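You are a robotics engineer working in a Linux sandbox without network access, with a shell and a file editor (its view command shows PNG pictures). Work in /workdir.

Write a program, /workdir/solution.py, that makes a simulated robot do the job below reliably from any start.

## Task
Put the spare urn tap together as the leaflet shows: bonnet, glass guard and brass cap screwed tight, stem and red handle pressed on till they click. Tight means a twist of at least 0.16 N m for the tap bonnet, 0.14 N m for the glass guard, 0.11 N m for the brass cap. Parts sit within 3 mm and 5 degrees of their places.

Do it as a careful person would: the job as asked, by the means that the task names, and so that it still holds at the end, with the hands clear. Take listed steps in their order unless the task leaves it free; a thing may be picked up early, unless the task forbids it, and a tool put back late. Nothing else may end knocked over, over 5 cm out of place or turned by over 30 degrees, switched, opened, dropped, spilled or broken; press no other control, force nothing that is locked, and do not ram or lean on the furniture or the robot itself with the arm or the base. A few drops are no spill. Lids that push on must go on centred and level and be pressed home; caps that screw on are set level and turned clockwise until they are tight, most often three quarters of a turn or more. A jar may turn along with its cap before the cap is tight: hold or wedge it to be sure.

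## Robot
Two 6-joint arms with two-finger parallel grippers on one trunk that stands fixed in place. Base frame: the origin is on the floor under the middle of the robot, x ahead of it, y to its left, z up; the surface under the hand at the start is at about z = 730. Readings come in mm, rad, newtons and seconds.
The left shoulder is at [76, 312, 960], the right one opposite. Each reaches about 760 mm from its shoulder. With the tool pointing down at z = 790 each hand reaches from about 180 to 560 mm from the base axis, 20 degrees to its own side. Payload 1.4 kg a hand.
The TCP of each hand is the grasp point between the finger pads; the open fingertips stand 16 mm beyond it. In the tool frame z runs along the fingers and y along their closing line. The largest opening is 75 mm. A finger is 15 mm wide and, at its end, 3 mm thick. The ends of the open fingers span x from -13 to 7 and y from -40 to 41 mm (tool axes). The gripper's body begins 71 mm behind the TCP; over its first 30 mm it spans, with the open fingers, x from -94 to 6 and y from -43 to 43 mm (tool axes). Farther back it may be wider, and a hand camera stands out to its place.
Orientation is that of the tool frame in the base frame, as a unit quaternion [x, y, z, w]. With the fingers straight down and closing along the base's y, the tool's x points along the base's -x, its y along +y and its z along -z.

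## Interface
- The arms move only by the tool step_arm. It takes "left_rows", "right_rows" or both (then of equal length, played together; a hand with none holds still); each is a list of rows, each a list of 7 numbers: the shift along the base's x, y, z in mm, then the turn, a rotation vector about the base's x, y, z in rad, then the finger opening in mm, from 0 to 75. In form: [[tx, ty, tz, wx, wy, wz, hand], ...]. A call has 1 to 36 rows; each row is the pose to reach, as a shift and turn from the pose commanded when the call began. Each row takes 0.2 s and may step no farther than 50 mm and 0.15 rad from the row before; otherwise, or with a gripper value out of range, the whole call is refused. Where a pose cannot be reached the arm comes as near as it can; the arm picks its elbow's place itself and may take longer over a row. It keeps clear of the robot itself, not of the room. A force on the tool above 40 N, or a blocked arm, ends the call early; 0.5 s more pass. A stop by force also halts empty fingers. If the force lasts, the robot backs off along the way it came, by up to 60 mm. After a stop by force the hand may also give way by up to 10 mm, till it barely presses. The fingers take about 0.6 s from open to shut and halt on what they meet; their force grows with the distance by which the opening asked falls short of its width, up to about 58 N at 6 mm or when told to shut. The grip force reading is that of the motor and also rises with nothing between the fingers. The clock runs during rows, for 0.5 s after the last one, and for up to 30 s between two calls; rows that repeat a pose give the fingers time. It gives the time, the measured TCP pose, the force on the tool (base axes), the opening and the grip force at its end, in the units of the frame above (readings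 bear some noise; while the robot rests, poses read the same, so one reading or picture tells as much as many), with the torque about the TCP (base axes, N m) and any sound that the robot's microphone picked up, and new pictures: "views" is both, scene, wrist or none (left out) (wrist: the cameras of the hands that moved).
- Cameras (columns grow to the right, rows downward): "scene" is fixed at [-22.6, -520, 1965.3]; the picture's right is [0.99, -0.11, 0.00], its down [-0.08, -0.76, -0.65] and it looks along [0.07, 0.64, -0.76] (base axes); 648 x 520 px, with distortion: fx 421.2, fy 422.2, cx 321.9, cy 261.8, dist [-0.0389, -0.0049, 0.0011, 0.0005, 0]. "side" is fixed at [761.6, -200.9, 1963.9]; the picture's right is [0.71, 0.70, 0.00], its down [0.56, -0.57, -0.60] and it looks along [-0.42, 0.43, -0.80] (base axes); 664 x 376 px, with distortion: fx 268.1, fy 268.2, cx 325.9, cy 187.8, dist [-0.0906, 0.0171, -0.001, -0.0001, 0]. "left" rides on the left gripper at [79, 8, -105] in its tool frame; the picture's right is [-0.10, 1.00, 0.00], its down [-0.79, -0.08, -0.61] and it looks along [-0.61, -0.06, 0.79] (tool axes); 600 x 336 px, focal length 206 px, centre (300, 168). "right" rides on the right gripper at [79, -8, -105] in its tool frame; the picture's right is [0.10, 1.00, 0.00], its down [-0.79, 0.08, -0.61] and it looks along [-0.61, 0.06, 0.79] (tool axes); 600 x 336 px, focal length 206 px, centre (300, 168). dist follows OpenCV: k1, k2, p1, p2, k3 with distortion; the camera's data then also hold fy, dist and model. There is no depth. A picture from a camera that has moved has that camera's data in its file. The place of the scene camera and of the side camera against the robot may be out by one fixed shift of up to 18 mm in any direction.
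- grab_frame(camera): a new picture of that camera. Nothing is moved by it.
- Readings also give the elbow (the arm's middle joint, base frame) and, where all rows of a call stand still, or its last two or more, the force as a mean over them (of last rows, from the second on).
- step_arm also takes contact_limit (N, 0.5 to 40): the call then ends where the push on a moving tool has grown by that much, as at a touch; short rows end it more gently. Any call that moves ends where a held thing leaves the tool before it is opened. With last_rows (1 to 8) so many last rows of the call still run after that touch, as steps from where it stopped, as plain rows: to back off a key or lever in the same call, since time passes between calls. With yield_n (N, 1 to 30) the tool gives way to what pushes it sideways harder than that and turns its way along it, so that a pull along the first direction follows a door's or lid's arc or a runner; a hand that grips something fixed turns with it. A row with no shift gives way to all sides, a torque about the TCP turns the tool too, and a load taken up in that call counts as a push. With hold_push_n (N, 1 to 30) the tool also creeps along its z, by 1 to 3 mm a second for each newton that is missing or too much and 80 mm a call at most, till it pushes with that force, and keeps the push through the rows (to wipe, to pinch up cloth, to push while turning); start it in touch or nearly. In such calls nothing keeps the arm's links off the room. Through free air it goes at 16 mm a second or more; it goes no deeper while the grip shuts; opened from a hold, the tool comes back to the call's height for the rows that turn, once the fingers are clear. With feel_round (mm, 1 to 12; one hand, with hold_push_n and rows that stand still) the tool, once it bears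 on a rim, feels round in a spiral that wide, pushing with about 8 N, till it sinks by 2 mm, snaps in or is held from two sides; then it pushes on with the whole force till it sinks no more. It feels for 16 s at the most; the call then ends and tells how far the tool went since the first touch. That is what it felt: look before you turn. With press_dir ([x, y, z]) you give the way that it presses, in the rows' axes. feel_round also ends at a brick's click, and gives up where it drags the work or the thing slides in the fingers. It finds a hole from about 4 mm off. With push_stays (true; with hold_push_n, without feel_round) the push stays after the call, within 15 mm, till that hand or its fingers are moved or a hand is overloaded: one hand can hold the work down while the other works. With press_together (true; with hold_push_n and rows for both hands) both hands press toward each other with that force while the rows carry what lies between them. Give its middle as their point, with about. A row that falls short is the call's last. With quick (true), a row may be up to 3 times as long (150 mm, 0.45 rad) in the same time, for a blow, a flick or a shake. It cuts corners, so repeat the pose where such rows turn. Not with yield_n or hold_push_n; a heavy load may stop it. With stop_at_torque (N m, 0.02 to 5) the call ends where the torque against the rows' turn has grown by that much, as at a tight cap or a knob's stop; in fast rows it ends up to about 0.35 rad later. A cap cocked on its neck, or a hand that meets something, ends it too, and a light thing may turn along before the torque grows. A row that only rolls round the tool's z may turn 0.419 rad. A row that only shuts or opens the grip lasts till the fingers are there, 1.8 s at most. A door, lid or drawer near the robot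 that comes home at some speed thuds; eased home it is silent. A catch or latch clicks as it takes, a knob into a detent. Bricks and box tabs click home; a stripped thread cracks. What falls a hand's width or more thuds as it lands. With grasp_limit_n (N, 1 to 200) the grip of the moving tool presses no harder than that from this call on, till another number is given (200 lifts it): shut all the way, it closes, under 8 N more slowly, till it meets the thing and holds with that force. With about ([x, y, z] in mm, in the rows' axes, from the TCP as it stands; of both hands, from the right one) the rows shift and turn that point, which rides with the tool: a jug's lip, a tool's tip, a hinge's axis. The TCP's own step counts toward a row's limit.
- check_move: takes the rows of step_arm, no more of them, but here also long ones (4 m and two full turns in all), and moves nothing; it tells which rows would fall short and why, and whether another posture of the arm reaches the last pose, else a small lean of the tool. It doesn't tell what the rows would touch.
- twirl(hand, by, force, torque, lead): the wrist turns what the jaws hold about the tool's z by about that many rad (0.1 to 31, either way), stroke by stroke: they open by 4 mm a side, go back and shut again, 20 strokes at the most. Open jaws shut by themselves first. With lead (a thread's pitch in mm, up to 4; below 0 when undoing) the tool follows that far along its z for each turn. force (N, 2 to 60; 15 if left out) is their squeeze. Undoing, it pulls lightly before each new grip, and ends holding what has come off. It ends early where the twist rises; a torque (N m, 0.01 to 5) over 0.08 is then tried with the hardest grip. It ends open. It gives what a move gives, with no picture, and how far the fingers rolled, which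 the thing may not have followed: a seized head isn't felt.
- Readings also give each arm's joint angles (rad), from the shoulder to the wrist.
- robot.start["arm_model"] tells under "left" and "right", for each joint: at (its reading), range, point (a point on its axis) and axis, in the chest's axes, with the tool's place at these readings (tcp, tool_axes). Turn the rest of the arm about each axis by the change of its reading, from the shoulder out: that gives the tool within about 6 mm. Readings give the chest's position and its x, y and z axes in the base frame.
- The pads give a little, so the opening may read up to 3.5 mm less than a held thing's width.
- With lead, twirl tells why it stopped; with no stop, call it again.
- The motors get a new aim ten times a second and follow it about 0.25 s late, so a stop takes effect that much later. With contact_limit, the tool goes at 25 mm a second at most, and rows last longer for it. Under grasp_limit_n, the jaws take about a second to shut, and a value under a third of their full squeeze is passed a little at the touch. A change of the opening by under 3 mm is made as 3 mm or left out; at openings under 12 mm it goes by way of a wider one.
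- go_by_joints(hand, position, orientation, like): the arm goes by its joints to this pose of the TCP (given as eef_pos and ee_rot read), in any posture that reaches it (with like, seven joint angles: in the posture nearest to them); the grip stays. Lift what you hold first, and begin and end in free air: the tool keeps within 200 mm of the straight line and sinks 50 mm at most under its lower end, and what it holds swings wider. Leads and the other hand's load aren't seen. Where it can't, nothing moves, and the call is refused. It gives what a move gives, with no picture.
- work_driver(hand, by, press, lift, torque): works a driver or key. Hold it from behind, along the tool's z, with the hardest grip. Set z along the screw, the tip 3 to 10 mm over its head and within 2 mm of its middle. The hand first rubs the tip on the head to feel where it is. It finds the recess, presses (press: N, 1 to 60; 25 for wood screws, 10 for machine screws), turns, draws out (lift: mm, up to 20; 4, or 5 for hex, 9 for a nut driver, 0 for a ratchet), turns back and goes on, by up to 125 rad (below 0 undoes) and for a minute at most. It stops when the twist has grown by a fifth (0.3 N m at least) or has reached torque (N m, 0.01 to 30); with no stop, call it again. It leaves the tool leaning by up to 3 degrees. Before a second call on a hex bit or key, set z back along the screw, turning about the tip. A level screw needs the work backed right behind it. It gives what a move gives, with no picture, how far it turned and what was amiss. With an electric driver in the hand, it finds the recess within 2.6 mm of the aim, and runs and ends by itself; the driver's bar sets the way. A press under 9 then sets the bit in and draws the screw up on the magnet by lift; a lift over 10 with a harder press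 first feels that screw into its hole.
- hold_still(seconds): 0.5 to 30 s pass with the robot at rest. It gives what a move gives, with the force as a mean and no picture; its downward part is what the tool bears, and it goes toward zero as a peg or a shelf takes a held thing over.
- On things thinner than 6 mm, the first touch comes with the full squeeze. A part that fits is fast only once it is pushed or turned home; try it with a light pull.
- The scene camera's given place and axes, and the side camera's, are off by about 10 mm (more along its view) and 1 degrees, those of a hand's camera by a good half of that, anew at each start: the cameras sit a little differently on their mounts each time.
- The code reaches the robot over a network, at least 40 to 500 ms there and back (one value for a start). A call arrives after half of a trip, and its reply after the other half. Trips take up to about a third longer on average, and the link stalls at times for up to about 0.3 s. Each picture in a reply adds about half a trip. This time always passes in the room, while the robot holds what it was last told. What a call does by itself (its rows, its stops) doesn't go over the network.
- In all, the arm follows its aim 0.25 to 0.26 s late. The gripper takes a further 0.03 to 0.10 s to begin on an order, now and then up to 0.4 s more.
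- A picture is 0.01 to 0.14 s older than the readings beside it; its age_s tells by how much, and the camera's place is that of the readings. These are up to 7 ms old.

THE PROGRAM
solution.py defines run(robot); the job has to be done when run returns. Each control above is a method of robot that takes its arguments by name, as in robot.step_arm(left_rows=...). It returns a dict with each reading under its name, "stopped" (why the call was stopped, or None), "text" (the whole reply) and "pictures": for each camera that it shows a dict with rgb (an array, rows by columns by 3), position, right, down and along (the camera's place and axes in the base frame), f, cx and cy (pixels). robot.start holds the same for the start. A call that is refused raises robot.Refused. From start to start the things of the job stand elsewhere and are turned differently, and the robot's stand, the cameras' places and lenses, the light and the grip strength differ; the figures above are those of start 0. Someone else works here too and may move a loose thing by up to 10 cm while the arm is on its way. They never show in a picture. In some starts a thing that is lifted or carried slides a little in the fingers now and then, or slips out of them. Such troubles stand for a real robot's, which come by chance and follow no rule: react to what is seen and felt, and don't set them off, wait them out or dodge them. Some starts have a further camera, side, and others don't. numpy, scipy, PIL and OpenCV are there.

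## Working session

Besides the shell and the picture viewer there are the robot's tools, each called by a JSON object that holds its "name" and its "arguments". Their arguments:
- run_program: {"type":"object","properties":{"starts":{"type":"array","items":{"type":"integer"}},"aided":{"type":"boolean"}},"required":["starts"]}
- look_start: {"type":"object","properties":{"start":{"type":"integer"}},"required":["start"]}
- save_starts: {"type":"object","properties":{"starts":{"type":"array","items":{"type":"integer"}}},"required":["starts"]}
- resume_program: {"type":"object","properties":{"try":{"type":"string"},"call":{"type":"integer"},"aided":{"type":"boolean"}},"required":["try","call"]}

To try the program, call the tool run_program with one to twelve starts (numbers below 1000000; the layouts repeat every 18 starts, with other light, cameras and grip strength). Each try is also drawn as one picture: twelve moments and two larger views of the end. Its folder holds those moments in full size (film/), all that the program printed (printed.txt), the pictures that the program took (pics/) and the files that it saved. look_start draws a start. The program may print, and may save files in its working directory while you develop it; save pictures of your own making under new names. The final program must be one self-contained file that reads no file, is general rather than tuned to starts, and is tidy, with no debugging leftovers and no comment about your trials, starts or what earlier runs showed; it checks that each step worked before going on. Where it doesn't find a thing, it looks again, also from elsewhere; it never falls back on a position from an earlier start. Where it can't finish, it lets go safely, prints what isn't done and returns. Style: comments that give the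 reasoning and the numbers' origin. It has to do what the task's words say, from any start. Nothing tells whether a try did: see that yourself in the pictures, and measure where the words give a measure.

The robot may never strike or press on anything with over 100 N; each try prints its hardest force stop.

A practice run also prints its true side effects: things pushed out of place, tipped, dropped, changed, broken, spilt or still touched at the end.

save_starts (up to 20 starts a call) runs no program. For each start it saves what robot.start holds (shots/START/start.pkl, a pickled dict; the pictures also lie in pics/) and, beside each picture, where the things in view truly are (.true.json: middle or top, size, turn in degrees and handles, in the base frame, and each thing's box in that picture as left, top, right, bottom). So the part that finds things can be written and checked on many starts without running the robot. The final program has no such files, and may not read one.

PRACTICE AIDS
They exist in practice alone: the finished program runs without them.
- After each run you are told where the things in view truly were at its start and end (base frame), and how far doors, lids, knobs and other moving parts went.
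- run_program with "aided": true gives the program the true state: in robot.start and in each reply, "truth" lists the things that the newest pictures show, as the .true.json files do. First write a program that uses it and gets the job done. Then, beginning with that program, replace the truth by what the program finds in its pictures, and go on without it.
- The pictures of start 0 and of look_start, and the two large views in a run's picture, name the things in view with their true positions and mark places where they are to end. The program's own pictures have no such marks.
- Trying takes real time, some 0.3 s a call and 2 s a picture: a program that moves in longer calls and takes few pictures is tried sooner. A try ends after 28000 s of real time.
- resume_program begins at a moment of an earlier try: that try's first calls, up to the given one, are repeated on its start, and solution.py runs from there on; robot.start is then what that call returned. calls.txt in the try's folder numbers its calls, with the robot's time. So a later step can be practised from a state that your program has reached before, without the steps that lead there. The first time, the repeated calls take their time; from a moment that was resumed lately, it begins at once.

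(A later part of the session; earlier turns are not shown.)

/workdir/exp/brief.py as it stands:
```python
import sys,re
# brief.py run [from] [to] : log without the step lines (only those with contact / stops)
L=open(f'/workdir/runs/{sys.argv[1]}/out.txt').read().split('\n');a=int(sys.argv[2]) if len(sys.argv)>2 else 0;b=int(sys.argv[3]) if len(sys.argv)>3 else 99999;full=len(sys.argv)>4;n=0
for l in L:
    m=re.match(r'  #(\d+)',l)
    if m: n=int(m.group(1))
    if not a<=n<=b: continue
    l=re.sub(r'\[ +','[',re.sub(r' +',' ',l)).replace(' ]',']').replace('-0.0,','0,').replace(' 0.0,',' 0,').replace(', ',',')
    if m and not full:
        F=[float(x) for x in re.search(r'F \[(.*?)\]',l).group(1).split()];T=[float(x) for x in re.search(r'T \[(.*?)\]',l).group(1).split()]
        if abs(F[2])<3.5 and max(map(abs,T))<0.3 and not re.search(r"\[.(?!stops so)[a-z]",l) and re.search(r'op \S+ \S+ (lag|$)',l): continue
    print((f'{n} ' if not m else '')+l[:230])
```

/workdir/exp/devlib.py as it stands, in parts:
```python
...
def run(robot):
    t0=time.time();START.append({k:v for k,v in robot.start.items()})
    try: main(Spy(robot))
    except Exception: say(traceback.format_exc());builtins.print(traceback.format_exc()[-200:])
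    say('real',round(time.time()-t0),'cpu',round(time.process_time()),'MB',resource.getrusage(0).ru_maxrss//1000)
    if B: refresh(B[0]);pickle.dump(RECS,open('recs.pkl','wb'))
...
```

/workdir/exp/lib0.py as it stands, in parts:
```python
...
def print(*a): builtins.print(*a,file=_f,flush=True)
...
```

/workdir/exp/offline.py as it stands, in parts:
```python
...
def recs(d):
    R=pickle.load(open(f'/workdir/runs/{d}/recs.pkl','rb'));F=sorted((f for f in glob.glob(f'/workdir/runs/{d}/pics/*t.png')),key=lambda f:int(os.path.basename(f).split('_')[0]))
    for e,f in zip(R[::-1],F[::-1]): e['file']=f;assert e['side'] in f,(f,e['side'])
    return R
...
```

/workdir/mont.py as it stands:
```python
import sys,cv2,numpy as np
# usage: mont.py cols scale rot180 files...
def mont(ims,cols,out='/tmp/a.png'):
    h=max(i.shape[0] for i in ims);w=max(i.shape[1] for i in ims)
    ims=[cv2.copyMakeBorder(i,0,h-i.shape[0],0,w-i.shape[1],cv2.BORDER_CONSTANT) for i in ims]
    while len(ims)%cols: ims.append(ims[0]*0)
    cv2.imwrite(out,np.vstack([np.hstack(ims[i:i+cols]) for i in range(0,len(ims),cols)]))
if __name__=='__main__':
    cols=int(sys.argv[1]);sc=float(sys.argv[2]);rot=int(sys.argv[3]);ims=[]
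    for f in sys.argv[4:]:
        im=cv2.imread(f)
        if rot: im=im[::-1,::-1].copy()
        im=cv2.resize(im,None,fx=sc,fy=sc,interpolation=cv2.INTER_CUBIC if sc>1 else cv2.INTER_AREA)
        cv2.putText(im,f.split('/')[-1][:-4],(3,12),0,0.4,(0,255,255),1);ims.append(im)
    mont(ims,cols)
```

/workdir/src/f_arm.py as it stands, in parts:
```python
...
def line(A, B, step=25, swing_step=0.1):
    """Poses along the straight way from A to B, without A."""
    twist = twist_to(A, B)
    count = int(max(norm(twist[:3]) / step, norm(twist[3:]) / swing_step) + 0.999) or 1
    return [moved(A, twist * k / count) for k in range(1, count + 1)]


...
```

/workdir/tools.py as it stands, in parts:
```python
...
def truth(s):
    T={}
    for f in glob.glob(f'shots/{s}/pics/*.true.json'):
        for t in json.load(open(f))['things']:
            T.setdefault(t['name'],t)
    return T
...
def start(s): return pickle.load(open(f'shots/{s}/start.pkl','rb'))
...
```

```bash
cd /workdir && cat exp/devlib.py exp/all.py exp/offline.py exp/sum.sh exp/ev.sh build.sh; ls runs | tail -20; df -h /workdir | tail -1
```

```text
# ---- development only: logging and truth
import pickle, builtins, traceback, time, resource
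cv2.setNumThreads(0)
_f=open('out.txt','a')
def print(*a): 'is fitted' in a[0] or say('TROUBLE',*a)
def say(*a): builtins.print(*a,file=_f,flush=True)
np.set_printoptions(suppress=True,precision=2,linewidth=200)
TRUTH={};VIEWS=[];B=[];START=[];RECS=[]
NAMES={'seat':'silicone seat','stem':'tap stem','spring':'tap spring','bonnet':'tap bonnet','handle':'red tap handle','bush':'rubber bush','tube':'sight glass tube','guard':'glass guard','cap':'brass cap','stand':'tap service stand'}
class Spy:
    def __init__(s,robot):
        s.robot=robot;s.start=robot.start;s.Refused=robot.Refused;s.n=0;s.tr(robot.start)
    def tr(s,r):
        for t in r.get('truth',[]) or []:
            o=TRUTH.get(t['name'])
            if o and norm(np.array(o['centre'])-t['centre'])>4 and not any(NAMES[p.name]==t['name'] for a in (B[0].arms if B else []) for p in a.load): say('    TRUTH moved',t['name'],o['centre'],t['centre'],'tilt',t['tilt'])
            TRUTH[t['name']]=t
    def __getattr__(s,name):
        def f(**k):
            r=getattr(s.robot,name)(**k);s.n+=1;s.last=r
            if name!='grab_frame':
                h=k.get('hand') or ('left' if 'left_rows' in k else 'right');rows=k.get(h+'_rows')
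                opt={a:(np.round(b,2).tolist() if not isinstance(b,str) else b) for a,b in k.items() if not a.endswith('_rows') and a!='hand'}
                extra=[l for l in r['text'].split('\n') if l and not l.startswith(('left_','right_','time_s','chest')) and 'joints allow' not in l]
                say(f'  #{s.n} t{r["time_s"]:.0f} {name[:4]} {h[0]}',(len(rows),np.round(rows[-1],1).tolist()) if rows else '',opt or '','p',np.array(r[h+'_eef_pos']),'F',np.array(r[h+'_force']),'T',np.array(r[h+'_torque']),'op',r[h+'_opening'],r[h+'_grasp_force'],r['stopped'] or '',extra or '',lag(h,k,r))
            s.tr(r);return r
        return f
def lag(h,k,r):
    if not B or h+'_rows' not in k: return ''
    a=B[0].arms[h=='right'];t=twist_to(moved(a.aim,np.array(k[h+'_rows'][-1][:6])),read_pose(r,h));return 'lag '+str((t*[1,1,1,57,57,57]).round(1))
def tru(n):
    t=TRUTH.get(NAMES[n]);return t and (t['centre'],t['yaw'],t['tilt'])
def show(T): return f'{T[:3,3].round(1)} z{T[:3,2].round(2)} yaw{heading(T[:3,0])/DEG:.1f}'
def keep(view,name,items=(),c=None,r=60,size=400):
    im=np.clip(255*(np.maximum(view.image,0)/1.35)**0.7,0,255).astype('uint8')[...,::-1].copy()
    if c is None: s=size/600*1.5;M=np.array([[-s,0,599*s],[0,-s,335*s]]);wh=(int(600*s),int(336*s))
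    else:
        d=norm(c-view.T[:3,3]);s=size/2/(r*view.f/d);u=view.project(c);M=np.array([[-s,0,size/2+s*u[0]],[0,-s,size/2+s*u[1]]]);wh=(size,size)
    o=cv2.warpAffine(im,M,wh,flags=cv2.INTER_CUBIC)
    for shape,T in items:
        e=Edges(shape,T,view,120 if shape is not STAND else 600)
        for uv,ou in zip(e.uv,e.outer):
            x,y=np.round(M@[uv[0],uv[1],1]).astype(int)
            if 0<=x<o.shape[1] and 0<=y<o.shape[0]: o[y:y+2,x:x+2]=(0,255,0) if ou else (255,0,255)
    VIEWS.append(name);cv2.imwrite(f'v{name}.jpg',o)
def run(robot):
    t0=time.time();START.append({k:v for k,v in robot.start.items()})
    try: main(Spy(robot))
    except Exception: say(traceback.format_exc());builtins.print(traceback.format_exc()[-200:])
    say('real',round(time.time()-t0),'cpu',round(time.process_time()),'MB',resource.getrusage(0).ru_maxrss//1000)
    if B: refresh(B[0]);pickle.dump(RECS,open('recs.pkl','wb'))
def refresh(b):
    for c in b.cameras:
        if hasattr(c,'rec') and (c.rec['n']>=b.robot.n-12 or b.robot.n<60):
            c.rec['T']=c.T;c.rec['things']={t.name+str(k)*(t.name=='board'):(t.T,t.holder is b.stand) for k,t in enumerate([*b.boards,b.stand,*b.parts.values()]) if t.known}
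_bi=Bench.__init__
def _b(self,robot): _bi(self,robot);B.append(self)
Bench.__init__=_b
_snap=Bench.snap
def _s(self,arm):
    refresh(self);v=_snap(self,arm);v.n=self.robot.n;v.side=arm.side;o=self.other(arm);p=self.robot.last['pictures'][arm.side]
    v.rec=dict(n=v.n,side=arm.side,pic={k:p[k] for k in('f','cx','cy')},T=v.T,truth=dict(TRUTH),hands=[(round(2*arm.opening)/2,v.hands[0][1]),(round(o.opening),v.hands[1][1])],tag='',things={});RECS.append(v.rec);v.camera.rec=v.rec;return v
Bench.snap=_s
def checkpoint(b,name):
    th=b.world.things;ix=lambda h:None if h is None else ('a',b.arms.index(h)) if h in b.arms else ('t',th.index(h))
    D=dict(n=b.robot.n,mean=b.world.mean,cov=b.world.cov,things=[(t.name,t.slot,t.local,t.known,ix(t.holder),getattr(t,'leads',[])) for t in th],arms=[(a.aim,a.reading,a.ordered) for a in b.arms],start=START[0],views=[th.index(c) for c in b.cameras],truth=TRUTH)
    pickle.dump(D,open(f'ck_{name}.pkl','wb'));say('CHECKPOINT',name,'call',b.robot.n)
def restore(robot,path):
    D=pickle.load(open(path,'rb'));now=robot.start;robot.start=D['start'];b=Bench(robot);th=b.world.things;robot.n=D['n'];TRUTH.update(D['truth']);START[0]=D['start']
    for t,(name,slot,local,known,h,leads) in zip(th,D['things']):
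        t.slot,t.local,t.known,t.leads=slot,local,known,leads;t.holder=None if h is None else b.arms[h[1]] if h[0]=='a' else th[h[1]]
    b.world.mean,b.world.cov=D['mean'],D['cov']
    for a,(aim,reading,ordered) in zip(b.arms,D['arms']): a.aim,a.reading,a.ordered=aim,reading,ordered;a.note(now)
    b.cameras=[th[k] for k in D['views']];b.last_view=View(D['start']['pictures']['left'],np.eye(4))
    return b
_sight=Bench.sight
def _si(self,view,thing,*a,**k):
    T0=thing.T;f=_sight(self,view,thing,*a,**k)
    if thing.name in PARTS:
        say(f'    sight {view.side[0]} {thing.name} sup{f.support:.2f} seen{f.seen:.2f}','' if f.good else 'BAD','moved',(twist_to(T0,thing.T)*[1,1,1,57,57,57]).round(1),'err',err(self,thing))
        self.stage(view);keep(view,f'{view.n:04d}{view.side[0]}_{thing.name}{f.support:.2f}',[(thing.shape,thing.T)]+[(STAND,self.stand.T)]*bool(norm(thing.place-self.stand.place)<230),thing.place,thing.shape.radius+22,300)
    return f
Bench.sight=_si
def err(b,thing):
    t=TRUTH.get(NAMES[thing.name]);s=TRUTH.get(NAMES['stand'])
    if not t or not s: return ''
    return f"{(thing.place-carry(b.stand.T,[0,3,46])+s['centre']-t['centre']).round(1)} tilt{angle(thing.T[:3,2],Z)/DEG:.0f}:{t['tilt']} z{t['centre'][2]-730:.0f}"
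def al(g): return f'{g.arm.side[0]} a{np.arctan2(-g.held[0,2],-g.held[2,2])/DEG:.0f} {g.held[:3,3].round(0)} w{g.width:.0f}'
def wrapm(cls,name,after):
    o=getattr(cls,name)
    def f(self,*a,**k): r=o(self,*a,**k);after(self,r,*a);return r
    setattr(cls,name,f)
def wrapf(name,after):
    o=globals()[name]
    def f(*a,**k): r=o(*a,**k);after(r,*a);return r
    globals()[name]=f
def tz(n):
    t=tru(n);s=TRUTH.get(NAMES['stand'])
    if not t: return ''
    c,sn=np.cos(s['yaw']*DEG),np.sin(s['yaw']*DEG);d=np.array(t[0])-s['centre'];nk=next(x for x in STEPS if x.name==n).neck
    return f"true({c*d[0]+sn*d[1]:.0f},{-sn*d[0]+c*d[1]+3-nk[1]:.0f},z{t[0][2]-730:.0f} yaw{wrap((t[1]-s['yaw'])*DEG)/DEG:.0f} tilt{t[2]})"
def ev(*a): say('EV',f'#{B[0].robot.n}',*a)
wrapm(Plan,'cheapest',lambda s,r,*a:setattr(s,'cost',r[0]))
wrapm(Plan,'take',lambda s,r,*a:ev('take',al(r[0]),f'cost{s.cost:.1f}'))
wrapm(Plan,'pushing',lambda s,r:ev('pushing',al(r[0])))
wrapm(Plan,'turning',lambda s,r:ev('turning',al(r[0]),len(r[1])))
wrapm(Fitting,'descend',lambda s,r,place,meets,until:ev('descend',s.height<meets-2.5,f'h{s.height:.1f} gate{meets:.1f} until{until:.1f}'))
wrapm(Fitting,'enter',lambda s,r,*a:ev('entered',f'h{s.height:.1f}',tz(s.step.name)))
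wrapm(Fitting,'post_observer',lambda s,r,p:ev('observer',s.observer and round(norm(s.observer.camera.place-p)),al(s.grasp)))
wrapm(Fitting,'release',lambda s,r:checkpoint(s.bench,s.step.name+'_on'))
wrapf('locate',lambda r,b,p:ev('located',p.place.round(0),err(b,p)))
wrapf('lay',lambda r,b,p,T:ev('laid'))
wrapf('gauge',lambda r,pl,*a:ev('gauge',r and round(r,1),tz(pl.step.name)))
wrapf('press',lambda r,pl:ev('pressed'))
wrapf('stroke',lambda r,pl,g,sp:say('   stroke',round(r[0]),bool(r[1]),'z est%.1f'%pl.part.local[2,3],tz(pl.step.name),'stand',TRUTH.get(NAMES['stand'],{}).get('centre'),TRUTH.get(NAMES['stand'],{}).get('yaw'),pl.bench.stand.place.round(1),'%.1f'%(heading(pl.bench.stand.T[:3,0])/DEG)))
wrapf('screw',lambda r,pl:ev('screwed'))
def pre(name,before):
    o=globals()[name]
    def f(*a,**k): before(*a);return o(*a,**k)
    globals()[name]=f
pre('assemble',lambda b,st:say('EV =====',st.name));wrapf('assemble',lambda r,b,st:checkpoint(b,st.name))
pre('put_aside',lambda b,st:say('EV ===== aside'));wrapf('put_aside',lambda r,b,st:checkpoint(b,'aside'))
wrapf('survey',lambda r,b:(say([(n,err(b,p) if p.known else None) for n,p in b.parts.items()]),checkpoint(b,'survey')))
def job(b,steps):
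    for st in steps:
        if st.name=='bush': put_aside(b,STEPS[7])
        assemble(b,st)
    say('EV ALL DONE')
def main(robot): real_run(robot)
exec(open('/workdir/dev.py').read())
NAMES={'seat':'silicone seat','stem':'tap stem','spring':'tap spring','bonnet':'tap bonnet','handle':'red tap handle','bush':'rubber bush','tube':'sight glass tube','guard':'glass guard','cap':'brass cap','stand':'tap service stand'}
class Fake:
    def __init__(s,st): s.start=st
def load(d,name='views.pkl'):
    D=pickle.load(open(f'/workdir/runs/{d}/{name}','rb'));b=Bench(Fake(start(0)))
    b.stand.put(D['stand'],spread(.1,.01))
    for t,T in zip(b.boards,D['boards']): t.put(T,spread(.1,.01))
    vs=[];cache={}
    for e in D['views']:
        v=View(e['pic'],e['T']);v.camera=Thing(b.world,'view',None) if len(vs)<20 else type('C',(),{})()
        if len(vs)<20: v.camera.put(e['T'],spread(.4,.1))
        else: v.camera.T=e['T']
        v.hands=[]
        for so,T in e['hands']:
            k=(len(so),so[0][1].tobytes())
            if k not in cache: cache[k]=Shape(so)
            v.hands.append((cache[k],T))
        v.truth,v.side,v.n,v.tag=e['truth'],e['side'],e['n'],e['tag'];v.arm=0;b.stage(v);vs.append(v)
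    return b,vs
def offset(b,tr):
    t=tr[NAMES['stand']];return carry(b.stand.T,[0,3,46])-t['centre']
S7=[1,2,3,5,6,8,10,11,13,14,15,16]
cv2.setNumThreads(0)
def recs(d):
    R=pickle.load(open(f'/workdir/runs/{d}/recs.pkl','rb'));F=sorted((f for f in glob.glob(f'/workdir/runs/{d}/pics/*t.png')),key=lambda f:int(os.path.basename(f).split('_')[0]))
    for e,f in zip(R[::-1],F[::-1]): e['file']=f;assert e['side'] in f,(f,e['side'])
    return R
def scene(d,rs):
    """bench and views for some records of a run (things as of the last one)"""
    b=Bench(Fake(start(0)));vs=[]
    for k,t in enumerate([*b.boards,b.stand,*b.parts.values()]):
        e=rs[-1]['things'].get(t.name+str(k)*(t.name=='board'))
        if e: t.put(e[0],spread(.1,.01))
    for e in rs:
        v=View({**e['pic'],'rgb':cv2.imread(e['file'])[...,::-1]},e['T']);v.camera=Thing(b.world,'view',None);v.camera.put(e['T'],spread(.3,.07))
        v.hands=[(gripper(e['hands'][0][0]),e['hands'][0][1]),(bulk(e['hands'][1][0]),e['hands'][1][1])];v.truth,v.side,v.n,v.tag=e['truth'],e['side'],e['n'],e['tag'];v.arm=0;vs.append(b.stage(v))
    return b,vs
def ck(d,name):
    """bench from a checkpoint"""
    D=pickle.load(open(f'/workdir/runs/{d}/ck_{name}.pkl','rb'));b=Bench(Fake(D['start']));th=b.world.things
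    for t,(nm,slot,local,known,h,leads) in zip(th,D['things']):
        t.slot,t.local,t.known,t.leads=slot,local,known,leads;t.holder=None if h is None else b.arms[h[1]] if h[0]=='a' else th[h[1]]
    b.world.mean,b.world.cov=D['mean'],D['cov']
    for a,(aim,reading,ordered) in zip(b.arms,D['arms']): a.aim,a.reading,a.ordered,a.opening=aim,reading,ordered,ordered;a.errors=a.chain.error_twists(reading)
    b.cameras=[th[k] for k in D['views']];b.last_view=View(D['start']['pictures']['left'],np.eye(4));b.truth=D['truth'];return b
def alpha(g): return round(np.arctan2(-g.held[0,2],-g.held[2,2])/DEG)
#!/bin/bash
# sum.sh RUN : only the notable events
/workdir/exp/ev.sh $1 "^EV\|^TROUBLE\|Trouble:\|Error\|^real\|TRUTH moved" "descend True\|observer\|located\|pushing\|turning\|pressed\|screwed\|EV #[0-9]* take\|entered\|laid\|gauge -\?[0-2]\.\|gauge [4-6]\..*z1\(04\|36\|82\) \|gate107\|gate139\|gate186\|TRUTH moved [a-z ]* \[\([0-9]*\)\.0, [-0-9.]*, [89][0-9.]*\] \[[0-9.]*, [-0-9.]*, [89]" | awk '/^=====/{h=h" "substr($2,1,3);next}{if(h!=""){print "="h;h=""};print}' | cut -c1-110
#!/bin/bash
# ev.sh RUNPREFIX [pattern] [exclude] : event lines of all starts of a run
for d in /workdir/runs/$1*; do echo "## $(basename $d)"; grep -a "${2:-^EV\|^TROUBLE\|Trouble:\|Error\|^real}" $d/out.txt | grep -av "${3:-XXX}" | sed 's/^EV //; s/  */ /g; s/\[ /[/g; s/\. / /g; s/\.\]/]/g; s/TROUBLE Setback:/!!/' | cut -c1-120 | uniq -c | sed 's/^ *1 //'; done
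#!/bin/bash
# ./build.sh exp/eN.py  -> experiment;   ./build.sh -> final
cd /workdir
if [ -n "$1" ]; then for f in src/*.py exp/devlib.py "$@"; do [ $f = src/z_main.py ] && sed "s/^def run(robot)/def real_run(robot)/" $f || cat $f; echo; echo; done > solution.py
else for f in src/*.py; do cat $f; echo; echo; done | sed -e :a -e '/^\n*$/{$d;N;ba' -e '}' > solution.py; fi
python3 -m py_compile solution.py
022_start13
022_start14
022_start15
022_start2
022_start6
022_start7
023_start10
023_start11
023_start3
023_start5
023_start8
023_start9
024_start9
025_start9
026_start12
026_start14
026_start16
026_start17
026_start2
026_start7
/dev/vda        252G  4.2G   77G   6% /
```

```bash
cd /workdir && exp/ev.sh 026_start12 | tail -22; python3 exp/brief.py 026_start12 684 712 | cut -c1-170 | tail -32; ls runs/026_start12 | grep -v '^v' ; ls runs/026_start12/film
```

```text
#517 located [505 214 743] [0.8 0.6 -1.6] tilt106:107 z13
#517 take l a113 [13 0 5] w17 cost7.6
#548 laid
#553 located [297 -162 738] [-1.7 -0.2 -0.2] tilt95:95 z7
#553 take r a60 [-6 0 8] w17 cost4.3
#575 observer 224 r a60 [-7 -0 10] w18
#607 descend True h147.4 gate160.3 until145.0
#609 entered h147.5 true(1,-1,z148 yaw179 tilt1)
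#612 gauge 1.3 true(0,-0,z148 yaw179 tilt0)
#612 pushing l a15 [-0 0 13] w17
#641 pressed
===== aside
#650 located [667 -143 750] [1.2 -1.7 -0.8] tilt91:90 z20
#650 take r a-52 [-17 0 26] w25 cost9.6
#682 laid
===== bush
#686 located [593 -221 745] [-0.7 -1.2 -1.4] tilt1:0 z15
#686 take r a45 [3 0 18] w20 cost3.8
      7 !! the right arm has no free way.
TROUBLE Giving up: the right arm has no free way Not fitted: bush, tube, guard, cap.
TROUBLE While clearing away: the right arm has no free way.
real 1433 cpu 341 MB 326
685  sight r bush sup0.90 seen1.00 moved [-0.1 0.5 0.1 -0.1 -0.2 0.] err [-1.1 -1.2 -0.5] tilt1:0 z15
685  sight r bush sup0.90 seen0.71 moved [0.4 -0.1 -0.9 0.1 0.5 -0.4] err [-0.7 -1.2 -1.4] tilt1:0 z15
685 EV #686 located [593. -221. 745.] [-0.7 -1.2 -1.4] tilt1:0 z15
685 EV #686 take r a45 [3. 0. 18.] w20 cost3.8
687  sight r bush sup0.88 seen0.79 moved [0.6 -0.7 0.3 -0.1 -0.1 -0.3] err [-0.1 -1.9 -1.1] tilt1:0 z15
689  sight r bush sup0.83 seen0.72 moved [-0.4 0.3 -0.2 -0.5 0.4 -0.] err [-0.3 -1.8 -1.3] tilt0:0 z15
695  sight r bush sup0.79 seen0.81 moved [0.6 -0.9 0. -0.3 0.5 0.2] err [0.3 -2.6 -1.2] tilt0:0 z15
703  sight r bush sup0.40 seen0.65 moved [0.2 0.1 0.3 -0. -0. 0.] err [0.2 -1.7 -1.2] tilt0:0 z45
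703 TROUBLE Setback: the right arm has no free way.
703 TROUBLE Setback: the right arm has no free way.
703 TROUBLE Setback: the right arm has no free way.
703 TROUBLE Setback: the right arm has no free way.
703 TROUBLE Setback: the right arm has no free way.
703 TROUBLE Setback: the right arm has no free way.
703 TROUBLE Setback: the right arm has no free way.
703 TROUBLE Giving up: the right arm has no free way. Not fitted: bush,tube,guard,cap.
705 TROUBLE While clearing away: the right arm has no free way.
705 real 1433 cpu 341 MB 326
705 
calls.txt
ck_aside.pkl
ck_bonnet.pkl
ck_bonnet_on.pkl
ck_handle.pkl
ck_handle_on.pkl
ck_seat.pkl
ck_seat_on.pkl
ck_spring.pkl
ck_spring_on.pkl
ck_stem.pkl
ck_stem_on.pkl
ck_survey.pkl
film
film.png
out.txt
pics
printed.txt
recs.pkl
solution.py
00_0s.png
01_23s.png
02_48s.png
03_131s.png
04_164s.png
05_244s.png
06_365s.png
07_464s.png
08_572s.png
09_710s.png
10_880s.png
11_1069s.png
```

```bash
cd /workdir && exp/ev.sh 026_start2 | head -40; head -c 1500 runs/026_start2/out.txt | tail -c 100; grep -a "('seat'" runs/026_start2/out.txt | cut -c1-600
```

```text
## 026_start2
===== seat
#58 located [731 341 743] [82.8 156.2 2.5] tilt76:90 z10
#58 take l a52 [6 0 19] w21 cost4.7
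!! the fingers missed the seat.
#84 located [743 338 738] [94.3 153.4 -2.4] tilt94:90 z10
!! no hand can take the seat where it lies.
#90 located [733 340 743] [85 155.8 2.9] tilt110:90 z10
#90 take l a113 [-3 0 14] w21 cost13.3
!! the seat is not where it was.
#99 located [733 339 744] [84.7 155 3.6] tilt113:90 z10
#99 take l a128 [-3 0 15] w21 cost12.9
!! the seat is not where it was.
#108 located [733 339 744] [84.5 155.1 3.5] tilt113:90 z10
#108 take l a128 [-3 0 15] w21 cost12.9
!! the seat is not where it was.
#119 located [733 339 743] [85 155.2 2.8] tilt112:90 z10
#119 take l a120 [-3 0 14] w21 cost13.0
!! the seat is not where it was.
#128 located [733 339 744] [84.9 155.2 3.2] tilt111:90 z10
#128 take l a120 [-3 0 14] w21 cost13.0
!! the seat is not where it was.
TROUBLE Giving up: the seat is not where it was Not fitted: seat, stem, spring, bonnet, handle, bush, tube, guard, cap.
real 722 cpu 237 MB 326
30.1] F [ 1.  -0.2  0.1] T [ 0.01 -0.03  0.01] op 0.0 39.2   lag [0.8 2.8 0.1 0.1 0.  0. ]
  #13 t16[('seat', '[ 88.  160.8  -1.3] tilt87:90 z10'), ('stem', '[ 1.2  2.3 -2.7] tilt74:76 z11'), ('spring', '[-1.4  1.4  3.1] tilt174:0 z16'), ('bonnet', '[-0.1  0.9 -1.5] tilt0:0 z28'), ('handle', '[-1.7  1.5 -1.2] tilt106:107 z13'), ('bush', '[-0.6 -1.5  1.4] tilt172:0 z15'), ('tube', '[ 5.8 -2.9 -0.3] tilt0:0 z53'), ('guard', '[ 0.  -1.1  0.4] tilt97:98 z18'), ('cap', '[ 1.6 -0.2 -3.1] tilt21:24 z14')]
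```

```bash
cd /workdir && ls runs/026_start2/v*seat* | head -30; python3 mont.py 4 1 0 $(ls runs/026_start2/v*seat* | head -8) 
```

```text
runs/026_start2/v0050l_seat0.43.jpg
runs/026_start2/v0050l_seat0.44.jpg
runs/026_start2/v0050l_seat0.45.jpg
runs/026_start2/v0053l_seat0.42.jpg
runs/026_start2/v0053l_seat0.44.jpg
runs/026_start2/v0053l_seat0.50.jpg
runs/026_start2/v0056l_seat0.38.jpg
runs/026_start2/v0056l_seat0.40.jpg
runs/026_start2/v0058l_seat0.41.jpg
runs/026_start2/v0061l_seat0.24.jpg
runs/026_start2/v0063l_seat0.29.jpg
runs/026_start2/v0067l_seat0.25.jpg
runs/026_start2/v0076l_seat0.23.jpg
runs/026_start2/v0076l_seat0.24.jpg
runs/026_start2/v0076l_seat0.36.jpg
runs/026_start2/v0079l_seat0.23.jpg
runs/026_start2/v0079l_seat0.38.jpg
runs/026_start2/v0079l_seat0.50.jpg
runs/026_start2/v0082l_seat0.38.jpg
runs/026_start2/v0082l_seat0.45.jpg
runs/026_start2/v0084l_seat0.41.jpg
runs/026_start2/v0086l_seat0.31.jpg
runs/026_start2/v0086l_seat0.48.jpg
runs/026_start2/v0088l_seat0.35.jpg
runs/026_start2/v0088l_seat0.36.jpg
runs/026_start2/v0090l_seat0.26.jpg
runs/026_start2/v0092l_seat0.16.jpg
runs/026_start2/v0092l_seat0.19.jpg
runs/026_start2/v0096l_seat0.45.jpg
runs/026_start2/v0099l_seat0.37.jpg
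```

View /tmp/a.png

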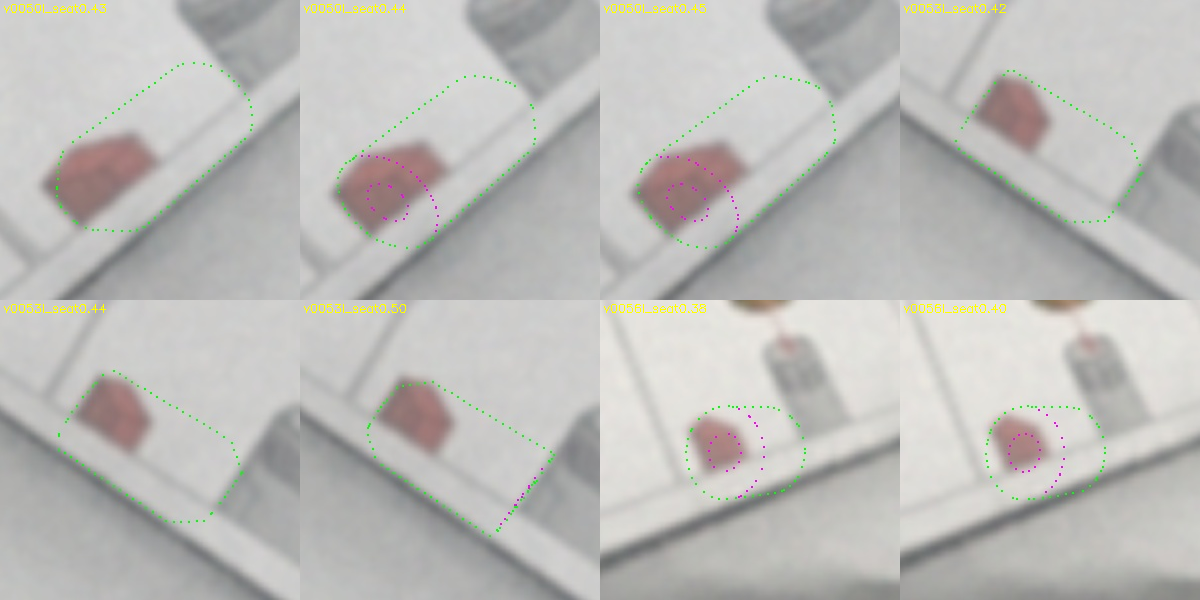

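```bash
cd /workdir && cat tools.py | head -30; python3 - <<'E'
from tools import *
for s in range(18):
    T=truth(s)
    T=T if isinstance(T,list) else list(T.values())
    l=[t for t in T if 'leaflet' in t['name']]
    bs=[t for t in T if 'board' in t['name'] or 'tray' in t['name'] or 'stand' in t['name']]
    print(s,[(t['centre'],t['yaw'],t['size']) for t in l],[(t['name'][:8],t['centre'][:2]) for t in bs])
print([t['name'] for t in T])
E
```

```text
import json,glob,pickle,numpy as np
def truth(s):
    T={}
    for f in glob.glob(f'shots/{s}/pics/*.true.json'):
        for t in json.load(open(f))['things']:
            T.setdefault(t['name'],t)
    return T
import cv2
def ray(p,u,v):
    K=np.array([[p['f'],0,p['cx']],[0,p.get('fy',p['f']),p['cy']],[0,0,1]])
    n=cv2.undistortPoints(np.array([[[u,v]]],float),K,np.array(p.get('dist',[0]*5),float))[0,0]
    return np.array(p['position']),n[0]*np.array(p['right'])+n[1]*np.array(p['down'])+np.array(p['along'])
def onz(p,u,v,z):
    o,d=ray(p,u,v); return o+d*(z-o[2])/d[2]
def start(s): return pickle.load(open(f'shots/{s}/start.pkl','rb'))
def log(d): return pickle.load(open(f'/workdir/runs/{d}/log.pkl','rb'))
def proj(p,X):
    X=np.atleast_2d(X)-p['position'];z=X@p['along']
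    return np.stack([p['cx']+p['f']*(X@p['right'])/z,p['cy']+p['f']*(X@p['down'])/z],-1)
def crop(im,c,r,size,rot=True):
    s=size/(2*r);k=-s if rot else s
    M=np.array([[k,0,size/2-k*c[0]],[0,k,size/2-k*c[1]]])
    return cv2.warpAffine(np.ascontiguousarray(im[...,::-1]),M,(size,size),flags=cv2.INTER_CUBIC),M
from mont import mont
np.set_printoptions(suppress=True,precision=2,linewidth=200)
0 [] [('tap serv', [517.0, 15.0])]
1 [] [('tap serv', [549.0, 43.0]), ('second t', [518.0, -200.0]), ('first ta', [525.0, 254.0])]
2 [] [('tap serv', [511.0, -40.0]), ('first ta', [518.0, 200.0]), ('second t', [518.0, -250.0])]
3 [] [('tap serv', [511.0, 105.0]), ('first ta', [568.0, 300.0])]
4 [] [('tap serv', [564.0, -69.0]), ('first ta', [527.0, 150.0]), ('second t', [514.0, -301.0])]
5 [] [('tap serv', [514.0, 127.0]), ('first ta', [521.0, 337.0]), ('second t', [522.0, -96.0])]
6 [] [('tap serv', [532.0, -25.0])]
7 [] [('tap serv', [553.0, 37.0]), ('first ta', [518.0, 250.0]), ('second t', [518.0, -200.0])]
8 [] [('tap serv', [516.0, 39.0]), ('second t', [518.0, -200.0]), ('first ta', [518.0, 250.0])]
9 [] [('tap serv', [609.0, 86.0]), ('first ta', [571.0, 319.0])]
10 [] [('tap serv', [537.0, 27.0]), ('first ta', [568.0, 250.0])]
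11 [] [('tap serv', [566.0, -42.0]), ('first ta', [512.0, 201.0]), ('second t', [517.0, -253.0])]
12 [] [('tap serv', [512.0, 83.0]), ('first ta', [568.0, 300.0])]
13 [] [('tap serv', [479.0, 35.0]), ('second t', [518.0, -200.0]), ('first ta', [518.0, 250.0])]
14 [] [('tap serv', [535.0, -2.0]), ('first ta', [518.0, 250.0])]
15 [] [('tap serv', [541.0, -78.0]), ('second t', [518.0, -300.0]), ('first ta', [518.0, 150.0])]
16 [] [('tap serv', [514.0, 47.0]), ('first ta', [518.0, 250.0]), ('second t', [518.0, -200.0])]
17 [] [('tap serv', [540.0, -18.0]), ('second t', [568.0, -250.0]), ('first ta', [568.0, 200.0])]
['tap service stand', 'silicone seat', 'tap spring', 'rubber bush', 'sight glass tube', 'tap stem', 'tap bonnet', 'red tap handle', 'glass guard', 'brass cap', 'second tap parts board', 'first tap parts board']
```

View /workdir/runs/026_start2/film.png

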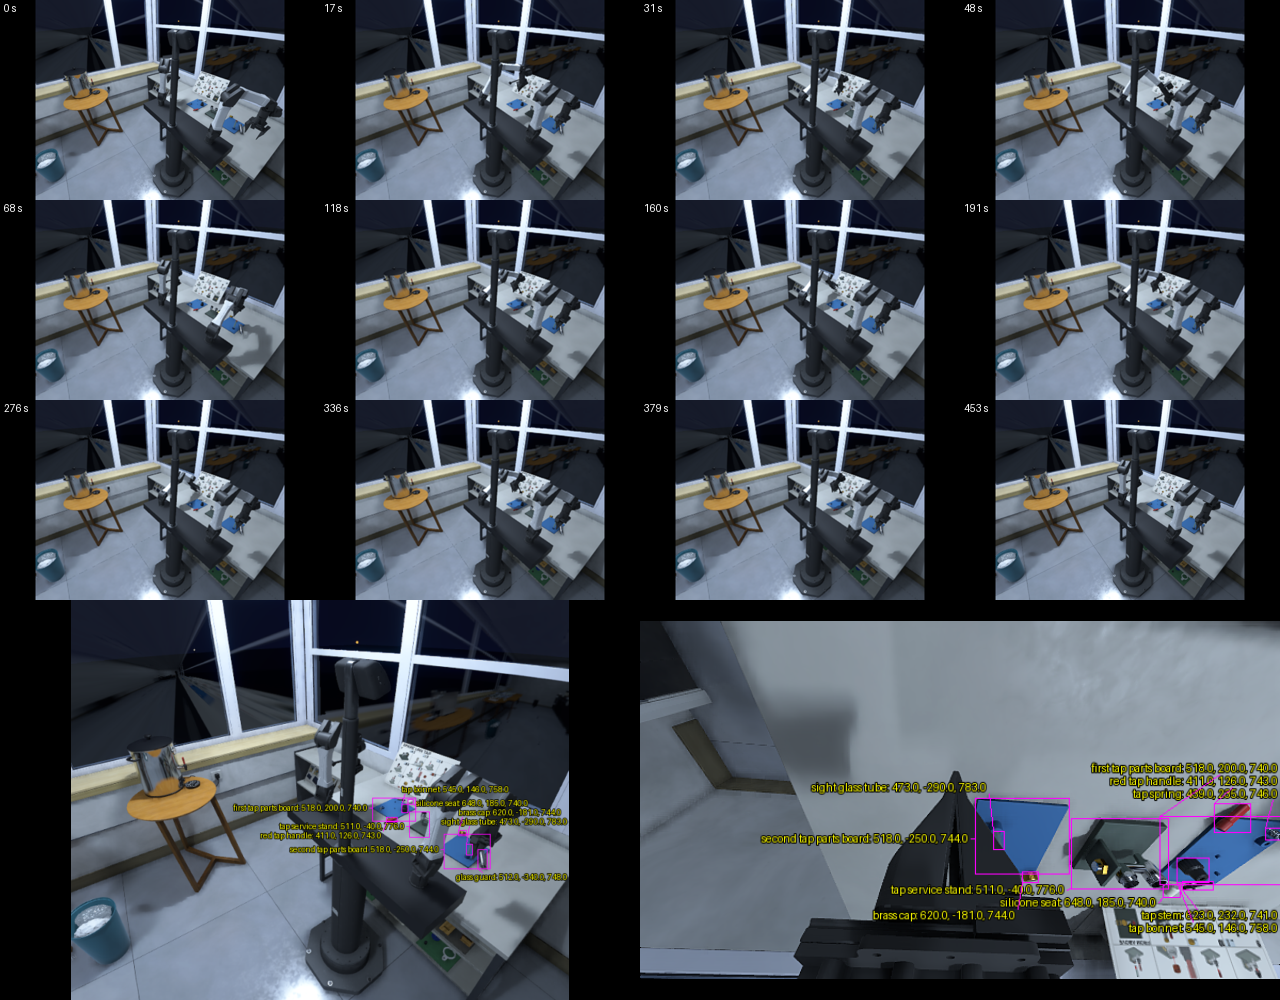

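```bash
cd /workdir && python3 - <<'E'
from tools import *
tiles=[]
for s in range(18):
    p=start(s)['pictures']['scene']
    ys,xs=np.meshgrid(np.arange(700,-700,-4.),np.arange(1000,400,-4.))
    P=np.stack([xs,ys,0*xs+730],-1).reshape(-1,3)-p['position']
    c=np.c_[P@p['right'],P@p['down'],P@p['along']]
    K=np.array([[p['f'],0,p['cx']],[0,p.get('fy',p['f']),p['cy']],[0,0,1]])
    uv=cv2.projectPoints(c,np.zeros(3),np.zeros(3),K,np.array(p.get('dist',[0]*5),float))[0].reshape(*xs.shape,2).astype('float32')
    im=cv2.remap(np.ascontiguousarray(p['rgb'][...,::-1]),uv[...,0],uv[...,1],cv2.INTER_LINEAR)
    for x in (700,750): cv2.line(im,(0,(1000-x)//4),(350,(1000-x)//4),(0,0,255),1)
    cv2.putText(im,str(s),(2,14),0,.5,(0,255,255));tiles.append(im)
cv2.imwrite('/tmp/a.png',np.vstack([np.hstack(tiles[i:i+3]) for i in range(0,18,3)]))
E
```

```text
(no output)
```

View /tmp/a.png

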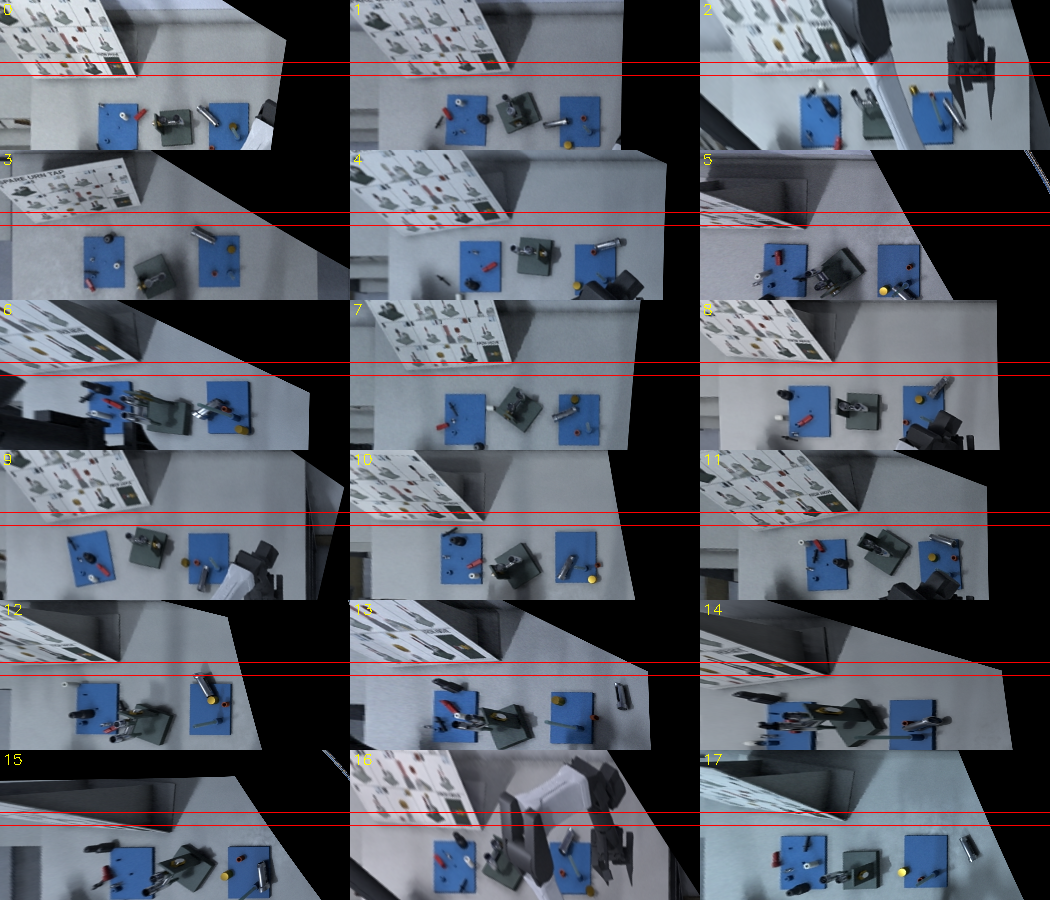

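```bash
cd /workdir && export OMP_NUM_THREADS=1 && cat dev.py | head -20 && python3 - <<'E'
exec(open('exp/offline.py').read())
R=recs('026_start2')
print(set(k for e in R for k in e['truth']))
print([(e['n'],e['side'][0]) for e in R[:26]])
from mont import mont
fs=[e['file'] for e in R[4:15] if e['side']=='left']
print(len(fs))
import subprocess; subprocess.run(['python3','mont.py','3','0.7','1']+fs)
E
cat runs/026_start2/printed.txt | head
```

```text
# loads the src modules into one namespace for offline work
import glob,sys,os
sys.path.insert(0,'/workdir')
from tools import *
for _f in sorted(glob.glob('/workdir/src/[a-y]_*.py')): exec(compile(open(_f).read(),_f,'exec'))
def draw(view,items,c=None,r=None,size=400,gam=0.7):
    im=np.clip(255*(np.maximum(view.image,0)/1.35)**gam,0,255).astype('uint8')
    if c is None:
        s=size/600;M=np.array([[-s,0,599*s],[0,-s,335*s]]);o=cv2.warpAffine(im[...,::-1].copy(),M,(size,int(336*s)),flags=cv2.INTER_CUBIC)
    else:
        d=(c-view.T[:3,3])@view.T[:3,2];o,M=crop(im,view.project(c),r*view.f/d,size)
    for shape,T in items:
        e=Edges(shape,T,view,500)
        for uv,ou in zip(e.uv,e.outer):
            x,y=np.round(M@[uv[0],uv[1],1]).astype(int)
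            if 0<=x<o.shape[1] and 0<=y<o.shape[0]: o[y:y+1+(size>=380),x:x+1+(size>=380)]=(0,255,0) if ou else (255,0,255)
    return o
def tool_of(r,h): return pose(r[h+'_eef_pos'],Rotation.from_quat(r[h+'_ee_rot']).as_matrix())
def cam_of(c): return pose(c['position'],Rotation.from_matrix(np.array([c['right'],c['down'],c['along']]).T).as_matrix())
def mount_of(r,h): return inv(tool_of(r,h))@cam_of(r['pictures'][h])
{'tap leaflet', 'tap service stand', 'glass guard', 'rubber bush', 'silicone seat', 'tap bonnet', 'brass cap', 'tap spring', 'red tap handle', 'second tap parts board', 'tap stem', 'first tap parts board', 'sight glass tube'}
[(3, 'l'), (5, 'l'), (9, 'r'), (11, 'r'), (14, 'l'), (17, 'r'), (20, 'l'), (22, 'l'), (24, 'l'), (26, 'l'), (28, 'l'), (30, 'l'), (32, 'l'), (35, 'r'), (37, 'r'), (39, 'r'), (41, 'r'), (43, 'r'), (45, 'r'), (47, 'r'), (50, 'l'), (53, 'l'), (56, 'l'), (58, 'l'), (61, 'l'), (63, 'l')]
8
```

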